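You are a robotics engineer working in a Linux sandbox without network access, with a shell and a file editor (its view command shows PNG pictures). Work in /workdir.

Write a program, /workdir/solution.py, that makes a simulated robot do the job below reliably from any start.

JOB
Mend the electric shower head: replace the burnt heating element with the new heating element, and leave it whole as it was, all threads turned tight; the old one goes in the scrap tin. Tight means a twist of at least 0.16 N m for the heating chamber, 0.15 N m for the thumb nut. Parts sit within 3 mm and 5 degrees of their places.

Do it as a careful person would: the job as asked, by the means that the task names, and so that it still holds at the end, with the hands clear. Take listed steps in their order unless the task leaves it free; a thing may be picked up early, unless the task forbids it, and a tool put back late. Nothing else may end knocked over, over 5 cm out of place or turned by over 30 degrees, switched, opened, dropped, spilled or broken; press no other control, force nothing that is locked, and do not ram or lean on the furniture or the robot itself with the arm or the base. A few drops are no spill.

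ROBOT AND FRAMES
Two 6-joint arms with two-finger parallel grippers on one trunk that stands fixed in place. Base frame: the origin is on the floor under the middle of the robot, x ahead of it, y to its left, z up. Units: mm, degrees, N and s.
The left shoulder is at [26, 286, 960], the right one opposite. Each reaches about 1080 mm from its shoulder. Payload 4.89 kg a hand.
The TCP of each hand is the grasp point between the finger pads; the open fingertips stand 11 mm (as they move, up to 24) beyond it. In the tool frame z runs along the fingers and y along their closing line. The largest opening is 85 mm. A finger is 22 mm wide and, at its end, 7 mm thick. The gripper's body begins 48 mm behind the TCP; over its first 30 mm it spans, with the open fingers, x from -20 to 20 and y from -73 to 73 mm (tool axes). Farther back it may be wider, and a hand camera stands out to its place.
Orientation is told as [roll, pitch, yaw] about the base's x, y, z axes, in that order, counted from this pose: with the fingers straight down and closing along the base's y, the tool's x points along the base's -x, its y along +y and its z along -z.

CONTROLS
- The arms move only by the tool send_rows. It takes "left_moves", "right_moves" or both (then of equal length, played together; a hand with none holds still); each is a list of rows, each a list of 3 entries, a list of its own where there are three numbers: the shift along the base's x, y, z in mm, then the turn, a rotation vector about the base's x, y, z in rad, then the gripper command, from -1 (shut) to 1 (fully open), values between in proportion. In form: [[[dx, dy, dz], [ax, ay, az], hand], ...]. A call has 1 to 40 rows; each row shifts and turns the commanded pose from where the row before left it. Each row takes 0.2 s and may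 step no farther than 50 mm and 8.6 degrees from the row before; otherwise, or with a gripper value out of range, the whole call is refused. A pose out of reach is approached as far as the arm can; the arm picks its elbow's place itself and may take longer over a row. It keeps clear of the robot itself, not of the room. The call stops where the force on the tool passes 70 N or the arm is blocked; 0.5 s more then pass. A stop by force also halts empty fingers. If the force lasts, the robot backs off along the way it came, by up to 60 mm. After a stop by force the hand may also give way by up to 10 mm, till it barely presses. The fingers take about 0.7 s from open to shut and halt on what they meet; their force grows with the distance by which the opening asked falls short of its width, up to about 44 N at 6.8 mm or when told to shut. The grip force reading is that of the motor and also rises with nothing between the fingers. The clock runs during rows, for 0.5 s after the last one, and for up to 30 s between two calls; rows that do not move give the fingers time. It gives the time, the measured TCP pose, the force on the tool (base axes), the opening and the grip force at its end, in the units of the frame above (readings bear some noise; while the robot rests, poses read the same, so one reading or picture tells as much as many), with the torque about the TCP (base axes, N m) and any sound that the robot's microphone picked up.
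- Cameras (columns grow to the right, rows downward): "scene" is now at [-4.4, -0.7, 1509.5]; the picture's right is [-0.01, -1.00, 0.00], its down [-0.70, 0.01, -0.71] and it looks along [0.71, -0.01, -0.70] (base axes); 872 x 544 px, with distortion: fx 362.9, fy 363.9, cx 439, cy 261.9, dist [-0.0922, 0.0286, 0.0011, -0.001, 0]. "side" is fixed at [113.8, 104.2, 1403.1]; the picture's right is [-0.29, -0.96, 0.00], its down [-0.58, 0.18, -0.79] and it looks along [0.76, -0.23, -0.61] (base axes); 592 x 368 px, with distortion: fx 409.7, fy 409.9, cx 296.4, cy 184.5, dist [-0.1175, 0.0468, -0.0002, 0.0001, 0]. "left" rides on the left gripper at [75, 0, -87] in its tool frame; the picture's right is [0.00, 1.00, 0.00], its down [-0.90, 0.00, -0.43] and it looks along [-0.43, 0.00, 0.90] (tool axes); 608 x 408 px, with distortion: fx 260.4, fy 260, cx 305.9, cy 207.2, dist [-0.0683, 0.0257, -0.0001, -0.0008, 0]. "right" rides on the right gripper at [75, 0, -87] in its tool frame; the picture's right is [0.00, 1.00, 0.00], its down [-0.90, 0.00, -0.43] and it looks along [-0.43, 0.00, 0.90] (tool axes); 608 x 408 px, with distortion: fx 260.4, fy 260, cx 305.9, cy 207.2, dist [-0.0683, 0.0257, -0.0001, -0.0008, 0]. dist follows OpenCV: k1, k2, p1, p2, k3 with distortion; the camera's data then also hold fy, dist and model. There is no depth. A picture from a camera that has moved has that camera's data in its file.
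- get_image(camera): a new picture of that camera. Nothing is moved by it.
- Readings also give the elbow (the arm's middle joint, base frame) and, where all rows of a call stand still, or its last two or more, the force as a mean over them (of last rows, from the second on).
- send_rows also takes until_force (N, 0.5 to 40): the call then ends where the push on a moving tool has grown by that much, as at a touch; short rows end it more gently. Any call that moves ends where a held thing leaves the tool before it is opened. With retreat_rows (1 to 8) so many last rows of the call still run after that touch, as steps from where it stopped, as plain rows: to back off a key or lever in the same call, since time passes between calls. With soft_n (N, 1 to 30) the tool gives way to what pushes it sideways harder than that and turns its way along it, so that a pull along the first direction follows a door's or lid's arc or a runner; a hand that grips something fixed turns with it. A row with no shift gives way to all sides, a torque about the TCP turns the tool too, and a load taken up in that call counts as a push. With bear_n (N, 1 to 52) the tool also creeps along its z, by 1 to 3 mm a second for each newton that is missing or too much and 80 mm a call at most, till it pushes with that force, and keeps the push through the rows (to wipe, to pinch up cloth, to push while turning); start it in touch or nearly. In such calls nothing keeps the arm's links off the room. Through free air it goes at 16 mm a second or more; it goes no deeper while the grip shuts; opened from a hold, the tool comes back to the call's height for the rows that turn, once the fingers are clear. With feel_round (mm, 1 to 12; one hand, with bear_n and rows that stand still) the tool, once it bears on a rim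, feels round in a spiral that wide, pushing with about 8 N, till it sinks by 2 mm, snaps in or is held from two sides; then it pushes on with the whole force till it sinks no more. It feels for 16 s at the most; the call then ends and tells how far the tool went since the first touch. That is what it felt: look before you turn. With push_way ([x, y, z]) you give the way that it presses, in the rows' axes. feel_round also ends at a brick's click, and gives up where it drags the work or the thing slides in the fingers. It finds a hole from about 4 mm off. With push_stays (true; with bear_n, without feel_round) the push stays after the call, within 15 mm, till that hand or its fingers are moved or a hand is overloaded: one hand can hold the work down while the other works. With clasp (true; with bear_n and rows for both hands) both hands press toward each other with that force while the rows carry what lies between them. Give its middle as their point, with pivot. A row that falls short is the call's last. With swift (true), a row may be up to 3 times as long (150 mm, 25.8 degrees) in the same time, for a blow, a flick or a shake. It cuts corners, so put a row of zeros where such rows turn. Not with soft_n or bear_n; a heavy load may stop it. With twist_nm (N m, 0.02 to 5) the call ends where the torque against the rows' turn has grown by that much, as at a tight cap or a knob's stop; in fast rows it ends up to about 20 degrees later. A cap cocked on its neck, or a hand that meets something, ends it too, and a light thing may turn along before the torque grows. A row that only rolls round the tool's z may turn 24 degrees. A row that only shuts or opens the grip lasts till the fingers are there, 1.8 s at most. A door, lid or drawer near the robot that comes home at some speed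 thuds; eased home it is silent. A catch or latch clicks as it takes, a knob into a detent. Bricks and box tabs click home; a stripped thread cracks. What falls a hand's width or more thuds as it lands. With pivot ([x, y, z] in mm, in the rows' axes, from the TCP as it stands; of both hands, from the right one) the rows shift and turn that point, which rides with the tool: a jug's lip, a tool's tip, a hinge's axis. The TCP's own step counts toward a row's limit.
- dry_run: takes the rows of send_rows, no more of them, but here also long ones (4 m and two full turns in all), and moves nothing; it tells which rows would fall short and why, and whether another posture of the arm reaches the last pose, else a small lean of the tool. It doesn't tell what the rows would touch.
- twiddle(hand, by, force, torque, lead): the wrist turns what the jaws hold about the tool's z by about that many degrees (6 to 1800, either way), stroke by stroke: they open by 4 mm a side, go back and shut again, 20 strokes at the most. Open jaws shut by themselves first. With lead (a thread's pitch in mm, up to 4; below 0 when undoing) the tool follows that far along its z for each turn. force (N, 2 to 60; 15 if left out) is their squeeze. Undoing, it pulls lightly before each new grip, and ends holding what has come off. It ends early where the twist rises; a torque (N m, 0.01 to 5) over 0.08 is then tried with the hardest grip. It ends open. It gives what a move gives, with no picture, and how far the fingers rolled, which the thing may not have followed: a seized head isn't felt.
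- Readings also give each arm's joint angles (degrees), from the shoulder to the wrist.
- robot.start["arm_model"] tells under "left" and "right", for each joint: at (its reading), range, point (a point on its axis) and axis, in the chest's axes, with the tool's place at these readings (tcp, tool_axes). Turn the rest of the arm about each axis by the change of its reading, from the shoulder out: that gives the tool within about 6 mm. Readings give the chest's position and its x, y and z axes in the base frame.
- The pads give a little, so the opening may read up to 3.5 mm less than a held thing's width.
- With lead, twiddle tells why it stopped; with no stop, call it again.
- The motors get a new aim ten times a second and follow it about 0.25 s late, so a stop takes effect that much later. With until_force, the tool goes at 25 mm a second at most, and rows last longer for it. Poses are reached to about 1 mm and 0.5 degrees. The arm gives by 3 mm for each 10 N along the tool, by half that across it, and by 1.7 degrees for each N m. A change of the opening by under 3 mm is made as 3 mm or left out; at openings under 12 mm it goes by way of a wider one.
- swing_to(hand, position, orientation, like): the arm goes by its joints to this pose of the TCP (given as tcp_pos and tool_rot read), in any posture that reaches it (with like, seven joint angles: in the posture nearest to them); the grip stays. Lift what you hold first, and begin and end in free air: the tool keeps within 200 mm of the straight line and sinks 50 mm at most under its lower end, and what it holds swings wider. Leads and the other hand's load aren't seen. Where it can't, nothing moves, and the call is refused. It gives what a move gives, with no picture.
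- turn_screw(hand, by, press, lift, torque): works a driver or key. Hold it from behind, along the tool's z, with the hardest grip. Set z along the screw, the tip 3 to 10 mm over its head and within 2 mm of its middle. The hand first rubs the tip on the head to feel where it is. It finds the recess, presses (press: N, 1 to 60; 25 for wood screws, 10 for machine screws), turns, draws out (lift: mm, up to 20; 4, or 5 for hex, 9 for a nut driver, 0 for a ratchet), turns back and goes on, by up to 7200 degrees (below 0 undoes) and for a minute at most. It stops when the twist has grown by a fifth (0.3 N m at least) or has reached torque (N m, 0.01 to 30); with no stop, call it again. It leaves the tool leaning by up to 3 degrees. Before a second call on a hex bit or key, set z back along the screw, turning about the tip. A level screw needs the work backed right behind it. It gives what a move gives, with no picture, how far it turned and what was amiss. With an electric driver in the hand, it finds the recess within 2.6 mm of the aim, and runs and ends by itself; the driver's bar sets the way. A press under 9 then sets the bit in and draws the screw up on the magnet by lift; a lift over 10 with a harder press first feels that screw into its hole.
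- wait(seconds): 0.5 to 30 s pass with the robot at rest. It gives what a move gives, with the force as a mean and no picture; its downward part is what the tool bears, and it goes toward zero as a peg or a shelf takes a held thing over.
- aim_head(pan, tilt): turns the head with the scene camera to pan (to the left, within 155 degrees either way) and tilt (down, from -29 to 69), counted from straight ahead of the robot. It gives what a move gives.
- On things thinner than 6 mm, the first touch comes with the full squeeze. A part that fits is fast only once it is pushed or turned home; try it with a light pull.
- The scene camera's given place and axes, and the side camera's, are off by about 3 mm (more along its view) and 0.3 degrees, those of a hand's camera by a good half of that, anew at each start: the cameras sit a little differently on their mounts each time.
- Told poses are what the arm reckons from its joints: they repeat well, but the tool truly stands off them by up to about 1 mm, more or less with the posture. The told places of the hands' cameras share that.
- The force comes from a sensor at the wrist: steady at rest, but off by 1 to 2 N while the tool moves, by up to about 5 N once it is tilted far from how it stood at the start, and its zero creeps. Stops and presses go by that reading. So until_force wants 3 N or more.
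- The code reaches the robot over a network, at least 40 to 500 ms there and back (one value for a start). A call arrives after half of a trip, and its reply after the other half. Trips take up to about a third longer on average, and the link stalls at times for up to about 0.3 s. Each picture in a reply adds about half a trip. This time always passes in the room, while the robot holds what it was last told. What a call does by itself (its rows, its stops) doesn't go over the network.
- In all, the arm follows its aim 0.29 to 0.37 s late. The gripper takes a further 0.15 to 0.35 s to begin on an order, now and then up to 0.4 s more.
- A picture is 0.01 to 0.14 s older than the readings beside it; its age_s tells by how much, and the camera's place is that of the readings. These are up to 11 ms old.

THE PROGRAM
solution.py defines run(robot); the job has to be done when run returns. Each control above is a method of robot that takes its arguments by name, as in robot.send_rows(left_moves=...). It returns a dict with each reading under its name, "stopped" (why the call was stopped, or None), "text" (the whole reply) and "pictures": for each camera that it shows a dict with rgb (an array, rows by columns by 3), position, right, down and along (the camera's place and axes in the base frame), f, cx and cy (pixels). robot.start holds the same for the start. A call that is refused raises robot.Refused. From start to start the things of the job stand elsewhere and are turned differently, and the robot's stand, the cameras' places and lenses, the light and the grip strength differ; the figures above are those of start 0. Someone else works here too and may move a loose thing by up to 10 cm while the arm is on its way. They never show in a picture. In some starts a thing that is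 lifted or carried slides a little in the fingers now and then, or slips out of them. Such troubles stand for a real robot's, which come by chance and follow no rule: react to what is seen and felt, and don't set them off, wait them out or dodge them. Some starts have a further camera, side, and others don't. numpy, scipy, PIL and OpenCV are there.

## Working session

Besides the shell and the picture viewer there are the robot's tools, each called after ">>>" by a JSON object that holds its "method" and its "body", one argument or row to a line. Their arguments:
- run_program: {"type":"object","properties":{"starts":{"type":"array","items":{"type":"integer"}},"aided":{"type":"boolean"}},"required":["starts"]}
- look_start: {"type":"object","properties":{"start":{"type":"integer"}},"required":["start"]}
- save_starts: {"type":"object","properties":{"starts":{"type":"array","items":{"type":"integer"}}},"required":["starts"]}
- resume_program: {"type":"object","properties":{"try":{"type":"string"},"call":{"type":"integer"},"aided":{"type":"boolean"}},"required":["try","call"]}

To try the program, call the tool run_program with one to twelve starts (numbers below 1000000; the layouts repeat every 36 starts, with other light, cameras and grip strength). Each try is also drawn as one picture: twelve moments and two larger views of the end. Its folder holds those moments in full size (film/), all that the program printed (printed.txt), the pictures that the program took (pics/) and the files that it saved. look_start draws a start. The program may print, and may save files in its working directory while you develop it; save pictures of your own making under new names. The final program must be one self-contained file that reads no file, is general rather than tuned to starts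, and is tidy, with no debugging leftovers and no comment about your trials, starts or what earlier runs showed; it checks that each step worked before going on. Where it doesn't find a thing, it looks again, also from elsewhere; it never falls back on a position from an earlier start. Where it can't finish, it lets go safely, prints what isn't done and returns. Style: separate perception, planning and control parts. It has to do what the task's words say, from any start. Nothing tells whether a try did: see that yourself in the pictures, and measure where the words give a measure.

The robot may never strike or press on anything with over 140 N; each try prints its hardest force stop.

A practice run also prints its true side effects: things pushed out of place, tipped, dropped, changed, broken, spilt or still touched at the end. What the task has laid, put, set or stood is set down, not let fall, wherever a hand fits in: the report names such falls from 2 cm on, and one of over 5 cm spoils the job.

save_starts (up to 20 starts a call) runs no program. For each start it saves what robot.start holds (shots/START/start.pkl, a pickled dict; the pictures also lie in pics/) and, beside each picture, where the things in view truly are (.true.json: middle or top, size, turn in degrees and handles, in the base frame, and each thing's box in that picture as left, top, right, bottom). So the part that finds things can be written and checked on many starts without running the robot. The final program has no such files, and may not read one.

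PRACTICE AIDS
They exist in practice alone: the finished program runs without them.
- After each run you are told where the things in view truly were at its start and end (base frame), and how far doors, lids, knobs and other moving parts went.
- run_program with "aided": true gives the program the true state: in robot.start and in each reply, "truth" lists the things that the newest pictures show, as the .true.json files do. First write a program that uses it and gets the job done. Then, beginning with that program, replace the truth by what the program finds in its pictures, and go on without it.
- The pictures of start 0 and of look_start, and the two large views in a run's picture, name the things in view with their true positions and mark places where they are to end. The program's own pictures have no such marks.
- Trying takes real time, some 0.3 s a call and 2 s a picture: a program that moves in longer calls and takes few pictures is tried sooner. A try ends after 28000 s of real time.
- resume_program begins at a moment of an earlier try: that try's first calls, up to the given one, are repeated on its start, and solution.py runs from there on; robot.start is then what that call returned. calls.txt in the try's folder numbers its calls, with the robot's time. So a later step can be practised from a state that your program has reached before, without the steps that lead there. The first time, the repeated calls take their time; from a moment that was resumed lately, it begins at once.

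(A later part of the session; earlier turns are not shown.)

```bash
cd /workdir && cat src/40_kin.py src/45_plan.py
```

```text
# ======================================================================================
# Planning
# ======================================================================================

class Kinematics:
    """Closed-form model of one arm, in its elbow-up posture, and the balls that fill its shape."""

    def __init__(self, start, hand):
        model = start["arm_model"][hand]
        points = np.array(model["point"], float)
        axes = np.array(model["axis"], float)
        self.side = 1.0 if hand == "right" else -1.0
        self.shoulder = points[0] + np.array(start["chest position"])
        across = axes[1]
        flat = points - np.outer(points @ across, across)
        tool_z = axes[6] * self.side
        self.upper = np.linalg.norm(flat[3] - flat[1])
        self.fore = np.linalg.norm(flat[4] - flat[3])
        self.wrist = abs((points[6] - points[5]) @ axes[5])
        self.flange = (np.array(model["tcp"]) - points[5]) @ tool_z
        self.offset = (points[5] - points[0]) @ across
        self.limits = np.array(model["range"], float)[[0, 1, 3, 4, 5, 6]]

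    def solve(self, positions, axes):
        """Joint angles (n by 6) and the arm's joints in space for n poses; NaN where out of reach."""
        positions, axes = np.reshape(positions, (-1, 3)), np.reshape(axes, (-1, 3, 3))
        tool_x, tool_z = axes[:, :, 0], axes[:, :, 2]
        centre = positions - self.flange * tool_z
        rel = centre - self.shoulder
        with np.errstate(invalid="ignore", divide="ignore"):
            swing = np.arctan2(rel[:, 1], rel[:, 0]) - np.arcsin(self.offset / np.hypot(rel[:, 0], rel[:, 1]))
            out = np.stack([np.cos(swing), np.sin(swing), 0 * swing], 1)
            across = np.cross(UP, out)
            link = np.cross(tool_z, across)
            link /= np.linalg.norm(link, axis=1, keepdims=True)
            knee = centre - self.wrist * link
            far, high = np.sum((knee - self.shoulder) * out, 1), knee[:, 2] - self.shoulder[2]
            bend = np.arccos((far ** 2 + high ** 2 - self.upper ** 2 - self.fore ** 2) / (2 * self.upper * self.fore))
            lift = np.arctan2(far, high) - np.arctan2(self.fore * np.sin(bend), self.upper + self.fore * np.cos(bend))
            nod = lift + bend - np.arctan2(-link[:, 2], np.sum(link * out, 1))
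            lean = np.arccos(self.side * np.sum(tool_z * across, 1))
        roll = self.side * np.arctan2(np.sum(np.cross(-link, tool_x) * tool_z, 1), -np.sum(link * tool_x, 1))
        angles = np.degrees(np.stack([self.side * swing, lift, bend, nod, lean, roll], 1))
        elbow = self.shoulder + self.upper * (np.sin(lift)[:, None] * out + np.cos(lift)[:, None] * UP)
        return angles, dict(across=across * self.side, elbow=elbow, knee=knee, link=link, centre=centre)

    def reaches(self, positions, axes, wrist=3.0):
        """Whether each pose is reached with the elbow bent and every joint short of its end."""
        angles, _ = self.solve(positions, axes)
        spare = np.array([4, 4, 14, 4, 4, wrist])
        with np.errstate(invalid="ignore"):
            inside = np.all((angles > self.limits[:, 0] + spare) & (angles < self.limits[:, 1] - spare), 1)
            return inside & (np.abs(angles[:, 4] - 90) < 68)

    def wrist_angle(self, pose):
        """The last joint's angle, counted as a turn about the tool's z."""
        return float(self.solve(pose.position, pose.axes)[0][0, 5] * self.side)

    def glide(self, start, goal, step):
        """Poses at even steps from one pose to another, rolling the way round that the last joint allows."""
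        normal = np.cross(start.axes[:, 2], goal.axes[:, 2])
        angle = np.arctan2(np.linalg.norm(normal), start.axes[:, 2] @ goal.axes[:, 2])
        swing = normal / max(np.linalg.norm(normal), 1e-9) * angle
        roll = bearing((start.axes.T @ Rotation.from_rotvec(-swing).as_matrix() @ goal.axes)[:, 0])
        roll += 360 * np.round(np.nan_to_num(self.wrist_angle(goal) - self.wrist_angle(start) - roll) / 360)
        shift = goal.position - start.position
        count = int(np.ceil(max(np.linalg.norm(shift) / step, np.hypot(np.degrees(angle), roll) / 8.3, 1)))
        return [Pose(start.position + shift * share,
                     Rotation.from_rotvec(swing * share).as_matrix() @ start.axes @ turn(UP, roll * share))
                for share in np.arange(1, count + 1) / count]

    def balls(self, positions, axes, opening, grasp=None):
        """Centres (n by m by 3) and radii (m) of balls that cover the arm, its hand and what it holds."""
        positions, axes = np.reshape(positions, (-1, 3)), np.reshape(axes, (-1, 3, 3))
        _, j = self.solve(positions, axes)
        tool_z, across = axes[:, :, 2], j["across"]
        links = [(self.shoulder + 138 * across, j["elbow"] + 138 * across, 62, 8),
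                 (j["elbow"] + 150 * across, j["elbow"] - 20 * across, 62, 4),
                 (j["elbow"] + 7 * across, j["knee"] - 127 * across, 46, 10),
                 (j["knee"] - 145 * across, j["knee"], 46, 5),
                 (j["knee"] - 25 * j["link"], j["centre"], 46, 4),
                 (j["centre"] - 25 * tool_z, j["centre"] + 95 * tool_z, 46, 4)]
        centres = [a + (b - a) * t for a, b, _, n in links for t in np.linspace(0, 1, n)]
        radii = [r for _, _, r, n in links for _ in range(n)]
        hand = np.concatenate([hand_balls(opening), grasp.balls()]) if grasp else hand_balls(opening)
        in_space = positions[:, None] + np.einsum("nij,mj->nmi", axes, hand[:, :3])
        return np.concatenate([np.stack(centres, 1), in_space], 1), np.concatenate([radii, hand[:, 3]])


def hand_balls(opening):
    """Balls (x, y, z, radius in the tool's frame) that cover the gripper and its camera."""
    half, tip = opening / 2, finger_reach(opening)
    balls = [(0, 0, -118, 42), (0, 0, -92, 40), (0, 0, -72, 28), (52, 0, -112, 20), (78, 0, -96, 24),
             (-42, -10, -118, 20), (-42, 10, -118, 20), (-42, -10, -98, 20), (-42, 10, -98, 20)]
    for side in (-1, 1):
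        balls += [(x, side * (half + 4), tip - z, 7) for x in (-6, 6) for z in (6, 18, 30)]
        balls += [(x, side * (half + 12), tip - 48, 14) for x in (-7, 7)]
        balls += [(0, side * (half * 0.5 + 36), -42, 17), (0, side * (half * 0.25 + 44), -68, 19)]
    return np.array(balls, float)



def gaps_to_posts(centres, radii, posts):
    """For each pose, the least gap between its balls and some upright cylinders."""
    low, high = centres.min((0, 1)) - 150, centres.max((0, 1)) + 150
    posts = posts[np.all((posts[:, :2] > low[:2]) & (posts[:, :2] < high[:2]), 1) & (posts[:, 3] > low[2])]
    gaps = np.full(len(centres), 100.0)
    for x, y, radius, top in posts:
        aside = np.hypot(centres[..., 0] - x, centres[..., 1] - y) - radius
        above = centres[..., 2] - top
        gap = np.hypot(np.maximum(aside, 0), np.maximum(above, 0)) + np.minimum(np.maximum(aside, above), 0)
        gaps = np.minimum(gaps, (gap - radii).min(1))
    return gaps


def gaps_to_balls(centres, radii, other_centres, other_radii):
    gaps = cdist(centres.reshape(-1, 3), other_centres.reshape(-1, 3)).reshape(centres.shape[:2] + (-1,))
    return (gaps - radii[:, None] - np.ravel(other_radii)).min((1, 2))


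class Planner:
    """Chooses poses and ways that an arm reaches, and that keep it clear of the things and of the other arm."""
    ARM_GAP = 8.0       # wanted between the two arms on top of what is wanted between an arm and a thing

    def __init__(self, layout, arms):
        self.layout, self.arms = layout, arms

    def gaps(self, arm, poses, opening, grasp=None, but=()):
        """The room round the arm, and round what it holds, in each pose; far below zero if out of reach."""
        positions, axes = np.array([p.position for p in poses]), np.array([p.axes for p in poses])
        gaps = np.full(len(poses), -999.0)
        good = arm.model.reaches(positions, axes)
        if good.any():
            centres, radii = arm.model.balls(positions[good], axes[good], opening, grasp)
            other = next(each for each in self.arms.values() if each is not arm)
            gaps[good] = np.minimum(gaps_to_posts(centres, radii, self.layout.obstacles(but)),
                                    gaps_to_balls(centres, radii, *other.balls()) - self.ARM_GAP)
        return gaps

    def route(self, arm, goal, grasp=None, but=(), wanted=14.0):
        """Corners of a low way through free air to a pose, or None."""
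        start, best = arm.pose, (0.0, None)
        opening = arm.opening
        ends = self.gaps(arm, [start, goal], opening, grasp, but)
        if ends[1] < 0:
            return None
        wanted = min(wanted, ends.min() - 1.0)
        lowest = max(start.position[2], goal.position[2])
        ways = [[goal]]
        for height in np.arange(lowest, max(lowest + 1, TABLE_Z + 360), 20.0):
            up, over = start.raised(height - start.position[2]), goal.raised(height - goal.position[2])
            ways += [[up, over, goal], [up, Pose(up.position, goal.axes), over, goal],
                     [up, Pose(over.position, start.axes), over, goal]]
        for corners in ways:
            poses = [pose for a, b in zip([start] + corners, corners) for pose in arm.model.glide(a, b, 12.0)]
            gap = self.gaps(arm, poses, opening, grasp, but).min()
            if gap >= wanted:
                return corners
            best = max(best, (gap, corners), key=lambda pair: pair[0])
        return best[1]

    def best_yaw(self, arm, poses_at, opening, grasp=None, but=(), yaws=None, prefer=None):
        """The yaw whose poses, as poses_at(yaw) gives them, leave room and lie near a preferred yaw."""
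        prefer = arm.pose.yaw if prefer is None else prefer
        yaws = prefer + np.arange(-180.0, 180.0, 15.0) if yaws is None else np.asarray(yaws, float)
        poses = [poses_at(yaw) for yaw in yaws]
        gaps = self.gaps(arm, sum(poses, []), opening, grasp, but).reshape(len(yaws), -1).min(1)
        best = np.argmax(np.minimum(gaps, 16.0) - np.abs(wrap(yaws - prefer)) / 45.0)
        return float(yaws[best]), float(gaps[best])

    def hold_poses(self):
        """Poses in which the left hand takes the pipe and leaves the right hand room to turn, the best first."""
        left, right, head = self.arms["left"], self.arms["right"], self.layout.head
        pipe, across = at(heading(head.yaw), 0), at(heading(head.yaw + 90), 0)
        grip = head.point(PIPE_GRIP, 0, PIPE_HEIGHT)
        work = [Pose.upright(head.xy, TABLE_Z + CHAMBER.seat + CHAMBER.hang + lift, yaw)
                for lift in (0, 50, 100) for yaw in range(0, 360, 20)]
        centres, radii = right.model.balls([p.position for p in work], [p.axes for p in work], CHAMBER.width + 16)
        busy = np.isfinite(centres).all((1, 2))
        found = []
        for lean, roll, flip in product(range(20, 66, 4), range(-48, 49, 8), (0, 180)):
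            pose = Pose.upright(grip, grip[2] + 13.0, head.yaw + flip).turned(across, lean, grip).turned(pipe, roll, grip)
            way = [pose, pose.advanced(-15), pose.advanced(-30), self.hold_approach(pose)]
            positions, axes = [p.position for p in way], [p.axes for p in way]
            if not left.model.reaches(positions, axes, wrist=12.0).all():
                continue
            balls, sizes = left.model.balls(positions, axes, PIPE_OPENING)
            sizes_seen = np.broadcast_to(radii, centres.shape[:2])[busy]
            to_things = gaps_to_posts(balls, sizes, self.layout.obstacles(but=("pipe",))).min()
            to_table = (balls[..., 2] - sizes).min() - TABLE_Z
            to_right = gaps_to_balls(balls[::3], sizes, centres[busy], sizes_seen).min()
            if min(to_things - 4, to_table - 1, to_right - 8) > 0:
                worth = min(to_things, 18) + min(to_table, 8) + min(to_right, 26) - abs(roll) / 5 - abs(lean - 50) / 10
                found.append((worth, pose))
        return [pose for _, pose in sorted(found, key=lambda pair: -pair[0])]

    @staticmethod
    def hold_approach(pose):
        return pose.advanced(-45).raised(25)

    def resting_place(self, grasp):
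        """A free spot on the table near the head for the held part, with the yaw to set it down in."""
        arm, part, head = self.arms["right"], grasp.part, self.layout.head
        places = grid(head.xy, 300, 300, 12).reshape(-1, 2)
        posts = self.layout.obstacles()
        room = np.minimum((cdist(places, posts[:, :2]) - posts[:, 2]).min(1), self.layout.table.room_at(places) - 15)
        reach = np.linalg.norm(places - arm.model.shoulder[:2], axis=1)
        cost = np.linalg.norm(places - head.xy, axis=1) + np.maximum(reach - 820, 0)
        for margin, wanted in ((42, 15), (30, 10), (18, 6)):
            free = np.flatnonzero(room > part.radius + margin)
            for xy in places[free[np.argsort(cost[free])]][:250]:
                def column(yaw):
                    return [grasp.upright(xy, TABLE_Z + lift, yaw) for lift in (0, 40, 80, STUD_TOP + 15)]

                if self.gaps(arm, column(arm.pose.yaw)[::3], part.width).min() > -200:
                    yaw, gap = self.best_yaw(arm, column, part.width + 26, grasp)
                    if gap > wanted:
                        return Spot(xy, yaw)
        raise Failure(f"there is no free place for the {part.name}")

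    def tin_pose(self, grasp):
        """A pose that lays the held element, leaning far over, on the tin's floor."""
        arm, tin = self.arms["right"], self.layout.tin
        found = []
        for lean, way, flip in product(range(20, 56, 5), range(-90, 91, 15), (0, 180)):
            outward = bearing(tin.xy - arm.model.shoulder[:2]) + way
            foot = at(tin.xy + 18 * heading(outward), TABLE_Z + TIN_FLOOR + 6)
            pose = grasp.pose_for(foot, tool_axes(outward, -lean) @ turn(UP, flip))
            gap = self.gaps(arm, [pose, pose.raised(35), pose.raised(70)], grasp.part.width + 14, grasp).min()
            found.append((min(gap, 14.0) * 2 - abs(lean - 40) / 2 - abs(way) / 15, gap, pose))
        _, gap, pose = max(found, key=lambda entry: entry[0])
        if gap < 1:
            raise Failure("the scrap tin is out of reach")
        return pose
```

```bash
cd /workdir && cat src/50_control.py
```

```text
# ======================================================================================
# Control
# ======================================================================================

class Arm:
    """Moves one arm and its fingers, and gives its readings."""
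    GIVE = 0.3      # mm for each N along the tool

    def __init__(self, rig, hand):
        self.rig, self.hand = rig, hand
        self.model = Kinematics(rig.readings, hand)
        self.aim, self.asked = self.pose, self.opening
        self.holding = False

    def _reading(self, name):
        return self.rig.readings[f"{self.hand}_{name}"]

    @property
    def pose(self):
        return Pose(np.array(self._reading("tcp_pos"), float), tool_axes(*self._reading("tool_rot")[::-1]))

    @property
    def opening(self):
        return float(self._reading("gripper_width"))

    @property
    def lift(self):
        """The upward force on the tool."""
        return float(self._reading("wrist_force")[2])

    @property
    def twist(self):
        """The torque on the tool about the vertical."""
        return float(self._reading("ft_torque")[2])

    def balls(self):
        centres, radii = self.model.balls(self.pose.position, self.pose.axes, self.opening)
        return centres[0], radii

    def send(self, steps, still=0, **options):
        """Run steps of (shift, rotation vector), then rest for some rows. Returns why it stopped, or None."""
        fingers = float(np.clip(self.asked / 42.5 - 1, -1, 1))
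        steps = list(steps) + [(np.zeros(3), np.zeros(3))] * still
        for first in range(0, len(steps), 40):
            batch = steps[first:first + 40]
            rows = [[shift.tolist(), rotation.tolist(), fingers] for shift, rotation in batch]
            reply = self.rig.call("send_rows", **{f"{self.hand}_moves": rows}, **options)
            stopped = reply["stopped"] or next((name for name in reply if "out of reach" in name), None)
            self._note(batch, stopped, options)
            if stopped:
                return stopped
        return None

    def _note(self, steps, stopped, options):
        """Keep track of the commanded pose, which the measured one follows only to about a millimetre."""
        start, seen = self.aim, self.pose
        for shift, rotation in steps:
            self.aim = Pose(self.aim.position + shift, Rotation.from_rotvec(rotation).as_matrix() @ self.aim.axes)
        if stopped and "until_force" in options and "row's line" in stopped:
            line = self.aim.position - start.position
            self.aim = start.shifted(line * ((seen.position - start.position) @ line) / (line @ line))
        elif stopped or "feel_round" in options:
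            self.aim = seen
        elif "bear_n" in options:
            self.aim = self.aim.raised(seen.position[2] - self.GIVE * options["bear_n"] - self.aim.position[2])

    def follow(self, poses, **options):
        steps = [(b.position - a.position, Rotation.from_matrix(b.axes @ a.axes.T).as_rotvec())
                 for a, b in zip([self.aim] + poses, poses)]
        return self.send(steps, **options)

    def move(self, corners, step=45.0):
        """Go through free air along straight lines, pausing at each corner. Returns why it stopped, or None."""
        poses, here = [], self.aim
        for corner in corners:
            if np.linalg.norm(corner.position - here.position) + 100 * np.abs(corner.axes - here.axes).max() > 0.3:
                poses += ([here] if poses else []) + self.model.glide(here, corner, step)
                here = corner
        stopped = self.follow(poses)
        if np.linalg.norm(self.pose.position - self.aim.position) > 1.3 and not stopped:
            self.aim = self.pose
            stopped = self.follow(self.model.glide(self.aim, here, step))
        return stopped

    def feel(self, goal, force, step=5.0):
        """Go slowly toward a pose till something is touched. Returns why it stopped, or None."""
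        return self.follow(self.model.glide(self.aim, goal, step), until_force=force)

    def nudge(self, height, step=1.5, still=2):
        """Raise (or lower) the commanded pose, whatever load the tool bears."""
        count = int(np.ceil(abs(height) / step))
        return self.send([(UP * height / count, np.zeros(3))] * count, still)

    def roll(self, degrees, rise=0.0, step=22.0, **options):
        """Turn the upright tool about the vertical, anticlockwise as seen from above."""
        count = max(int(np.ceil(abs(degrees) / step)), 1)
        return self.send([(UP * rise / count, UP * np.radians(degrees) / count)] * count, **options)

    def roll_room(self):
        """How far the upright tool can still turn clockwise (below zero) and anticlockwise."""
        wrist = self.model.wrist_angle(self.pose)
        return wrist - WRIST_RANGE, wrist + WRIST_RANGE

    def rest(self):
        """Stand still for a moment, so that the force readings are steady."""
        self.send([], still=3)

    def open(self, opening):
        self.asked, self.holding = min(opening, 85.0), False
        if abs(self.opening - self.asked) > 2:
            self.send([], still=2)

    def grip(self, width, squeeze=0.0):
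        """Shut the fingers, and tell whether they hold something of that width."""
        self.asked = squeeze
        self.send([], still=2)
        self.holding = self.holds(width)
        return self.holding

    def holds(self, width):
        return -2.8 < self.opening - width < 2.5


class Rig:
    """The robot, with its latest readings, its arms and its cameras."""

    def __init__(self, robot):
        self.robot, self.readings = robot, dict(robot.start)
        self.arms = {hand: Arm(self, hand) for hand in ("left", "right")}
        self.mount = np.zeros(6)

    def call(self, control, **arguments):
        reply = getattr(self.robot, control)(**arguments)
        self.readings.update(reply)
        return reply

    def view(self, camera, picture):
        arms = {hand: (arm.pose, arm.opening, *arm.balls()) for hand, arm in self.arms.items()}
        view = View(picture, arms, camera if camera in arms else None)
        return view.correct(self.mount) if camera == "right" else view

    def look(self, camera="right"):
        return self.view(camera, self.call("get_image", camera=camera)["pictures"][camera])

    def face(self, xy):
        """Turn the scene camera toward a place on the table."""
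        sight = at(xy, TABLE_Z) - self.robot.start["pictures"]["scene"]["position"]
        self.call("aim_head", pan=bearing(sight), tilt=min(bearing((np.hypot(*sight[:2]), -sight[2])), 65.0))
```

```bash
cd /workdir && cat src/60_job.py dev/log.py dev/catch.py
```

```text
# ======================================================================================
# The job
# ======================================================================================

SEARCH_OFFSETS = sorted(grid((0, 0), 1.8, 1.8, 0.9).reshape(-1, 2), key=np.linalg.norm)[:21]


class Repair:
    """Takes the shower head apart, swaps the element and builds the head up again."""
    LEFT_REST = Pose.upright((450, 420), 1080, 0)
    OVERVIEW_Z = 1045.0
    HOVER = 42.0        # of the TCP over a thing that is looked at

    def __init__(self, robot):
        self.rig = Rig(robot)
        self.left, self.right = self.rig.arms["left"], self.rig.arms["right"]
        self.layout = Layout(TableMap())
        self.planner = Planner(self.layout, self.rig.arms)
        self.grasp = None
        self.hold = None
        self.blade = 0.0

    def run(self):
        self.survey()
        self.measure_head()
        for part in (NUT, SEAL, FACE, SIEVE, CHAMBER):
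            self.bring(part, self.lay_aside)
        self.bring(OLD, self.scrap)
        self.bring(NEW, self.plug_in)
        for part in (CHAMBER, SIEVE, FACE, SEAL, NUT):
            self.bring(part, self.put_on)
        self.release_head()
        self.check_head(self.rig.look())

    def bring(self, part, deliver):
        if part in self.layout.fitted:
            self.take_off(part)
        elif part in self.layout.laid:
            self.pick_up(part)
        else:
            self.fetch_spare()
        deliver(part)

    # ---- moving ----

    def go(self, goal, but=()):
        """Take the right hand, with what it holds, through free air to a pose."""
        corners = self.planner.route(self.right, goal, self.grasp, but)
        if corners is None:
            raise Failure("the right hand has no free way")
        if self.right.move(corners, 32.0 if self.grasp else 45.0):
            raise Setback("the right hand was stopped on its way")

    def rise(self, z, step=15.0):
        """Take the right hand straight up to a height."""
        if self.right.move([self.right.aim.raised(max(z - self.right.aim.position[2], 0))], step):
            raise Setback("the right hand was stopped as it rose")

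    # ---- looking ----

    def survey(self):
        views = [self.rig.view(camera, self.rig.robot.start["pictures"][camera]) for camera in ("scene", "left", "right")]
        for view in views:
            self.layout.table.add(view)
        self.layout.table.outline()
        head, _, _ = find_things(views, self.layout.table)
        self.left.move([self.LEFT_REST])
        outward = bearing(head.xy - self.right.model.shoulder[:2])
        self.right.move([Pose.upright(head.xy - 130 * heading(outward), self.OVERVIEW_Z, outward)])
        self.rig.face(head.xy)
        views += [self.rig.look(camera) for camera in ("scene", "right")]
        for view in views[3:]:
            self.layout.table.add(view)
        self.layout.head, self.layout.block, self.layout.tin = find_things(views, self.layout.table)
        self.map_table()

    def map_table(self):
        layout = self.layout
        layout.table.outline()
        layout.table.sort_out([(layout.head.xy, 125), (layout.block.xy, 65), (layout.tin.xy, 100)])

    def measure_head(self):
        """Look at the head from all round, which also tells how the camera sits on the hand."""
        views = []
        middle = bearing(self.layout.head.xy - self.right.model.shoulder[:2]) - 10
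        for z, turn_by in ((960, -45), (960, 135), (900, 45), (900, -135)):
            self.go(Pose.upright(self.layout.head.xy, z, middle + turn_by))
            views.append(self.rig.look())
            self.layout.table.add(views[-1])
            self.check_head(views[-1])
        self.layout.head, self.rig.mount = calibrate(views, self.layout.head)
        self.map_table()

    def check_head(self, view):
        """See where the head is. Returns how far it is from where it was taken to be."""
        old, new = self.layout.head, find_head(view, self.layout.head, self.layout.fitted)
        if new is None:
            raise Setback("the shower head is not where it was")
        self.layout.head = new
        return max(distance(old.xy, new.xy), distance(old.point(PIPE_GRIP, 0, 0), new.point(PIPE_GRIP, 0, 0)) / 2)

    def check_grasp(self, view):
        """See and feel how the held part sits in the fingers."""
        part = self.grasp.part
        self.grasp = find_held(view, part) if self.right.holds(part.width) else None
        if self.grasp is None:
            raise Setback(f"the {part.name} has left the fingers")

    def head_top(self):
        return TABLE_Z + max([BODY_HEIGHT] + [part.seat + part.height for part in self.layout.fitted])

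    def over_head(self, part, opening, yaws=None, prefer=None):
        """Bring the right hand over the head, turned so that it can go down to a part's seat, and look."""
        grasp = self.grasp or Grasp.centred(part)
        for _ in range(5):
            head = self.layout.head
            over = self.head_top() + (16.0 if self.grasp else self.HOVER - part.hang)
            yaw, _ = self.planner.best_yaw(
                self.right, lambda yaw: [grasp.upright(head.xy, z, yaw) for z in (over, TABLE_Z + part.seat)],
                opening, but=PARTS, yaws=None if yaws is None else head.yaw + yaws, prefer=prefer)
            self.go(grasp.upright(head.xy, over, yaw))
            if not self.grasp:
                self.right.open(opening)
            view = self.rig.look()
            if self.grasp:
                self.check_grasp(view)
            if self.check_head(view) < 4.0:
                return
        raise Setback("the shower head does not stay in its place")

    # ---- the left hand ----

    def hold_head(self):
        """Take the head by its pipe, while the right hand's camera watches from above."""
        for _ in range(4):
            self.left.open(PIPE_OPENING)
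            for pose in self.planner.hold_poses():
                corners = self.planner.route(self.left, self.planner.hold_approach(pose), wanted=35.0)
                if corners:
                    break
            else:
                raise Failure("the left hand cannot reach the pipe")
            self.hold = pose
            if self.left.move(corners):
                raise Failure("the left hand was stopped on its way")
            if self.check_head(self.rig.look()) > 3.0:
                self.release_head()
                raise Setback("the shower head was moved")
            if not self.left.feel(pose, 12.0) and self.left.grip(2 * PIPE_RADIUS):
                return
            self.release_head()
        raise Failure("the left hand got no hold on the pipe")

    def release_head(self):
        if self.hold:
            self.left.open(PIPE_OPENING)
            if (self.left.move([self.planner.hold_approach(self.hold)], 15.0)
                    or self.left.move(self.planner.route(self.left, self.LEFT_REST, wanted=35.0))):
                raise Failure("the left hand was stopped on its way back")
            self.hold = None

    # ---- the right hand ----

    def close_on(self, part, pose):
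        """Go down round a part, and take it."""
        if self.right.feel(pose, 8.0):
            self.right.move([self.right.aim.raised(30)], 15.0)
            raise Setback(f"the fingers met something over the {part.name}")
        if not self.right.grip(part.width, part.squeeze):
            raise Setback(f"the fingers missed the {part.name}")

    def let_go(self, part, top):
        self.right.open(part.width + 16)
        self.grasp = None
        self.rise(top + self.HOVER, 20.0)

    def foot_height(self):
        """Of the held part, over the table."""
        return self.right.pose.point(self.grasp.foot)[2] - TABLE_Z

    def take_off(self, part):
        """Free a part from the head and lift it clear."""
        layout, right = self.layout, self.right
        self.over_head(part, part.width + 18, prefer=None if self.hold else layout.head.yaw + 90)
        if not self.hold:
            self.hold_head()
            self.over_head(part, part.width + 18)
        if part.pitch:
            self.unscrew(part)
        else:
            self.close_on(part, Grasp.centred(part).upright(layout.head.xy, TABLE_Z + part.seat, right.aim.yaw))
        self.grasp = Grasp.centred(part)
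        layout.fitted.remove(part)
        right.nudge(12.0, 2.0, 0)
        self.rise(self.head_top() + 16 + part.hang, 12.0)
        self.check_grasp(self.rig.look())

    def regrip(self, part, rise, clockwise):
        """Open, turn the wrist back as far as it goes, and take the part again."""
        right = self.right
        right.open(part.width + 14)
        right.roll(right.roll_room()[0 if clockwise else 1])
        self.close_on(part, Grasp.centred(part).upright(self.layout.head.xy, TABLE_Z + part.seat + rise, right.aim.yaw))

    def on_thread(self):
        """Try the held part with a light pull."""
        self.right.rest()
        before = self.right.lift
        self.right.nudge(3.5, still=3)
        caught = before - self.right.lift > 2.5
        self.right.nudge(-3.5, still=0)
        return caught

    def unscrew(self, part):
        right, rise = self.right, 0.0
        for stroke in range(int(part.thread / part.pitch * 1.1) + 5):
            self.regrip(part, min(rise, part.thread), clockwise=True)
            if stroke == 0:
                right.roll(30.0, step=5.0)
            turn_by = right.roll_room()[1]
            right.roll(turn_by, part.pitch * turn_by / 360, 18.0)
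            rise += part.pitch * turn_by / 360
            if rise > part.thread - 1.5 * part.pitch and not self.on_thread():
                return
        raise Failure(f"the {part.name} does not come off its thread")

    def lay_aside(self, part):
        right = self.right
        spot = self.planner.resting_place(self.grasp)
        self.go(self.grasp.upright(spot.xy, TABLE_Z + 16, spot.yaw))
        self.check_grasp(self.rig.look())
        self.go(self.grasp.upright(spot.xy, TABLE_Z + 7, spot.yaw))
        if not right.feel(self.grasp.upright(spot.xy, TABLE_Z - 6, spot.yaw), 3.5, 2.0):
            raise Setback(f"the {part.name} did not meet the table")
        self.layout.laid[part] = spot
        self.let_go(part, TABLE_Z + part.height + 10)
        spot.xy = find_part(self.rig.look(), part, spot.xy).xy

    def scrap(self, part):
        right = self.right
        pose = self.planner.tin_pose(self.grasp)
        self.go(pose.raised(70))
        view = self.rig.look()
        self.layout.tin = find_tin(view, self.layout.tin)
        self.check_grasp(view)
        pose = self.planner.tin_pose(self.grasp)
        self.go(pose.raised(70))
        right.move([pose.raised(12)], 15.0)
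        right.feel(pose.raised(-12), 3.5, 2.0)
        self.let_go(OLD, right.aim.position[2] + 40)
        self.rig.look()

    def fetch_spare(self):
        layout, right, grasp = self.layout, self.right, Grasp.centred(NEW)
        self.over_head(NEW, right.opening)
        self.release_head()
        for _ in range(5):
            def poses_at(yaw):
                return [grasp.upright(layout.block.xy, TABLE_Z + ELEMENT_IN_BLOCK + lift, yaw) for lift in (0, 50, 70)]

            yaw, _ = self.planner.best_yaw(right, poses_at, 60.0, but=(NEW,), yaws=layout.block.yaw + np.arange(0, 360, 90))
            self.go(poses_at(yaw)[-1])
            right.open(60.0)
            block, layout.block = layout.block, find_block(self.rig.look(), layout.block)
            if distance(block.xy, layout.block.xy) < 4:
                break
        self.close_on(NEW, grasp.upright(layout.block.xy, TABLE_Z + ELEMENT_IN_BLOCK, right.aim.yaw))
        self.grasp, layout.spare_in_block = grasp, False
        right.nudge(14.0, 3.0, 0)
        self.rise(right.aim.position[2] + 40)
        view = self.rig.look()
        self.blade = find_slot(view, layout.block) - right.pose.yaw
        self.check_grasp(view)

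    def lower_into_place(self, part, yaw, rim, seat):
        """Lower the held part past a rim to where it first rests. If it meets the rim, try spots close by."""
        right, head = self.right, self.layout.head
        for offset in SEARCH_OFFSETS:
            xy = head.xy + offset
            right.move([self.grasp.upright(xy, TABLE_Z + rim + 5, yaw)], 12.0)
            right.feel(self.grasp.upright(xy, TABLE_Z + seat - 7, yaw), 4.0, 2.5)
            print("PECK", part.name, offset, (right.pose.point(self.grasp.foot)[:2] - head.xy).round(2), round(self.foot_height() - seat, 1))
            if self.foot_height() < (rim + seat) / 2 or part is NEW and self.wind_in():
                return
            right.move([right.aim.raised(4.0)])
        raise Setback(f"the {part.name} does not go on")

    def wind_in(self):
        """Turn the element to and fro on the socket's rim, with a light push, till its blade drops in."""
        right, start = self.right, self.foot_height()
        for turn_by in (7, -7, -7, -7, -7, 21, 7, 7, 7):
            right.roll(turn_by, step=1.2 if abs(turn_by) < 10 else 4.0, bear_n=5.0)
            if self.foot_height() < start - 3.0:
                right.rest()
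                while abs(right.twist) > 0.06:
                    right.roll(1.5 * np.sign(right.twist), still=2)
                return True
        return False

    def plug_in(self, part):
        layout, right = self.layout, self.right
        yaws = np.array([0.0, 180.0]) - self.blade
        self.over_head(part, part.width + 16, yaws)
        if not self.hold:
            self.hold_head()
            self.over_head(part, part.width + 16, yaws)
        yaw = right.aim.yaw + wrap(layout.head.yaw - self.blade - right.aim.yaw, 180)
        self.lower_into_place(part, yaw, SOCKET_TOP, part.seat + 1.5)
        right.rest()
        for _ in range(12):
            right.nudge(-1.5)
            if right.lift > 22:
                break
        right.nudge(right.lift * right.GIVE, 3.0)
        right.nudge(1.5, still=3)
        right.nudge(-1.5, still=3)
        layout.fitted.append(part)
        self.let_go(part, self.head_top())
        self.check_head(self.rig.look())

    def pick_up(self, part):
        layout, right, grasp = self.layout, self.right, Grasp.centred(part)
        for _ in range(5):
            spot = layout.laid[part]
            yaw, _ = self.planner.best_yaw(right, lambda yaw: [grasp.upright(spot.xy, TABLE_Z + lift, yaw) for lift in (0, 40, 80)],
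                                           part.width + 24, but=(part,))
            self.go(Pose.upright(spot.xy, TABLE_Z + part.height + 10 + self.HOVER, yaw))
            right.open(part.width + 24)
            layout.laid[part] = Spot(find_part(self.rig.look(), part, spot.xy).xy, yaw)
            if distance(spot.xy, layout.laid[part].xy) < 5:
                break
        self.close_on(part, grasp.upright(layout.laid[part].xy, TABLE_Z, yaw))
        self.grasp = grasp
        del layout.laid[part]
        self.rise(right.aim.position[2] + 16, 8.0)
        self.check_grasp(self.rig.look())

    def put_on(self, part):
        layout, right = self.layout, self.right
        self.over_head(part, part.width + 16)
        if part.pitch:
            right.roll(right.roll_room()[1])
            view = self.rig.look()
            self.check_grasp(view)
            self.check_head(view)
        rim = SOCKET_TOP if part is CHAMBER else STUD_TOP - (FACE.steps[1][2] - 4 if part is FACE else 0)
        if part is CHAMBER or part is FACE:
            right.feel(self.grasp.upright(layout.head.xy, TABLE_Z + rim + 5, right.aim.yaw), 6.0)
        self.lower_into_place(part, right.aim.yaw, rim + (3 if part is NUT else 0), part.seat + part.thread)
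        layout.fitted.append(part)
        if part.pitch:
            self.screw_on(part)
        self.let_go(part, self.head_top())
        self.check_head(self.rig.look())

    def screw_on(self, part):
        right, rise = self.right, part.thread
        step = 9.0 if part is CHAMBER else 14.0
        for stroke in range(int(part.thread / part.pitch * 1.1) + 5):
            if stroke:
                self.regrip(part, max(rise, 0.0), clockwise=False)
            turn_by = right.roll_room()[0]
            if stroke < 2:
                stopped = right.roll(turn_by, step=step, bear_n=4.0, twist_nm=0.11)
            else:
                stopped = right.roll(turn_by, part.pitch * turn_by / 360, step, twist_nm=0.11)
            rise += part.pitch * turn_by / 360
            if stopped:
                break
        for _ in range(30):
            if right.roll_room()[0] > -4:
                self.regrip(part, 0.0, clockwise=False)
            right.roll(-4.0, still=3)
            if right.twist > part.twist:
                return


def run(robot):
    Repair(robot).run()

# ---------------- dev: logging and data set ----------------
import pickle, sys, traceback
_n=[0]
_out=open('log.txt','w',buffering=1); _print=print
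def print(*a,**k):
    k.pop('file',None); _print(*a,file=_out,**k)
_init=Repair.__init__; _job=[]
def _keep(self,robot): _job.append(self); _init(self,robot)
Repair.__init__=_keep
def _where():
    f=sys._getframe(2); names=[]
    while f:
        s=f.f_locals.get('self')
        if type(s).__name__=='Repair' and f.f_code.co_name not in('run','go','<lambda>'):
            p=f.f_locals.get('part'); names.append(f.f_code.co_name+('(%s)'%p.name.split()[-1 if 'element' not in p.name else 0] if isinstance(p,Part) else ''))
        f=f.f_back
    return '/'.join(names[::-1])
_call=Rig.call; _last_truth={}; _calls=[0]
def _logged(self,control,**a):
    r=_call(self,control,**a); _calls[0]+=1
    h='left' if 'left_moves' in a else 'right'
    if control=='send_rows':
        rows=a[h+'_moves']; d=np.sum([x[0] for x in rows],0); w=np.degrees(np.sum([x[1] for x in rows],0))
        o={k:v for k,v in a.items() if 'moves' not in k}
        print('%3d %6.1f %s %s n%d d%s w%s g%.0f %s -> p%s r%s F%s Tz%.2f w%.1f %s %s'%(_calls[0],r['time'],_where(),h[0].upper(),len(rows),d.round(1).tolist(),w.round().astype(int).tolist(),(rows[-1][2]+1)*42.5,o or '',r[h+'_tcp_pos'],r[h+'_tool_rot'],r[h+'_wrist_force'],r[h+'_ft_torque'][2],r[h+'_gripper_width'],'HEARD '+str(r['heard']) if r.get('heard') else '','STOP '+r['stopped'][:230] if r['stopped'] else ''))
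        odd=[k for k in r if not k.startswith(('time','left_','right_','chest','head','text','stopped','pictures','truth','heard','right joints','left joints'))]
        if odd: print('      ODD',{k:r[k] for k in odd})
    return r
Rig.call=_logged
_view=Rig.view
def _saved(self,camera,picture):
    v=_view(self,camera,picture); truth=self.readings.get('truth') or []
    v.truth={t['name']:t for t in truth}; _n[0]+=1
    job=_job[-1]
    L=job.layout; where=_where()
    rec=dict(camera=camera,where=where,pic={**picture,'rgb':cv2.imencode('.png',picture['rgb'])[1]},truth=v.truth,mount=self.mount,
        arms={h:(a.pose.position,a.pose.axes,a.opening,*a.balls()) for h,a in self.arms.items()},
        fitted=[p.name for p in L.fitted],laid={p.name:s.xy for p,s in L.laid.items()},held=job.grasp and job.grasp.part.name,
        head=L.head and (L.head.xy,L.head.yaw),block=L.block and (L.block.xy,L.block.yaw),tin=L.tin and (L.tin.xy,L.tin.yaw),hold=job.hold is not None)
    pickle.dump(rec,open('d%03d.pkl'%_n[0],'wb'))
    line=''
    for name,t in v.truth.items():
        c=np.array(t.get('centre',t.get('top')),float); old=_last_truth.get(name)
        if job.grasp and name==job.grasp.part.name:
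            p=self.arms['right'].pose; line+=' | HELD %s local %s tilt %s yaw %s'%(name,((c-p.position)@p.axes-[0,0,job.grasp.part.hang-job.grasp.part.height/2]).round(1).tolist(),t.get('tilt'),round(wrap(t.get('yaw',0)-p.yaw)))
        elif old is not None and (np.abs(old[0]-c).max()>1.5 or abs((old[1] or 0)-(t.get('tilt') or 0))>2):
            line+=' | NOW %s %s tilt %s yaw %s'%(name,c.tolist(),t.get('tilt'),t.get('yaw'))
        _last_truth[name]=(c,t.get('tilt'))
    print('%3d    PIC d%03d %s %s%s'%(_calls[0],_n[0],camera,where,line))
    return v
Rig.view=_saved

# ---------------- dev: show the state at a setback ----------------
def run(robot):
    job=Repair(robot)
    try: job.run()
    except Exception as e:
        print(traceback.format_exc()); _print(repr(e))
        job.rig.call('wait',seconds=2)
        for c in ('right','scene'):
            v=job.rig.look(c)
            for k,t in v.truth.items(): print('   ',c,t)
        job.right.move([job.right.aim.raised(90)],20.)
        v=job.rig.look('right')
        for k,t in v.truth.items(): print('   ',c,t)
```

```bash
cd /workdir && ls runs | tr '\n' ' '; echo; for d in runs/016_start*; do echo $d $(wc -l < $d/log.txt) $(head -c 150 $d/printed.txt); done
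```

```text
003_start1 004_start1 005_start1 006_start1 007_start1 008_start1 009_start1 010_start1 011_start0 012_start0 013_start0 014_start2 014_start3 014_start4 014_start5 015_start4 016_start10 016_start11 016_start12 016_start13 016_start14 016_start15 016_start16 016_start17 016_start6 016_start7 016_start8 016_start9 
runs/016_start10 374
runs/016_start11 341 Setback('the fingers missed the seal ring')
runs/016_start12 383
runs/016_start13 150 Setback('the right hand was stopped on its way')
runs/016_start14 366
runs/016_start15 364
runs/016_start16 401
runs/016_start17 212 Setback('the right hand was stopped on its way')
runs/016_start6 212 Setback('the right hand was stopped on its way')
runs/016_start7 379
runs/016_start8 252 Setback('the shower head was moved')
runs/016_start9 359
```

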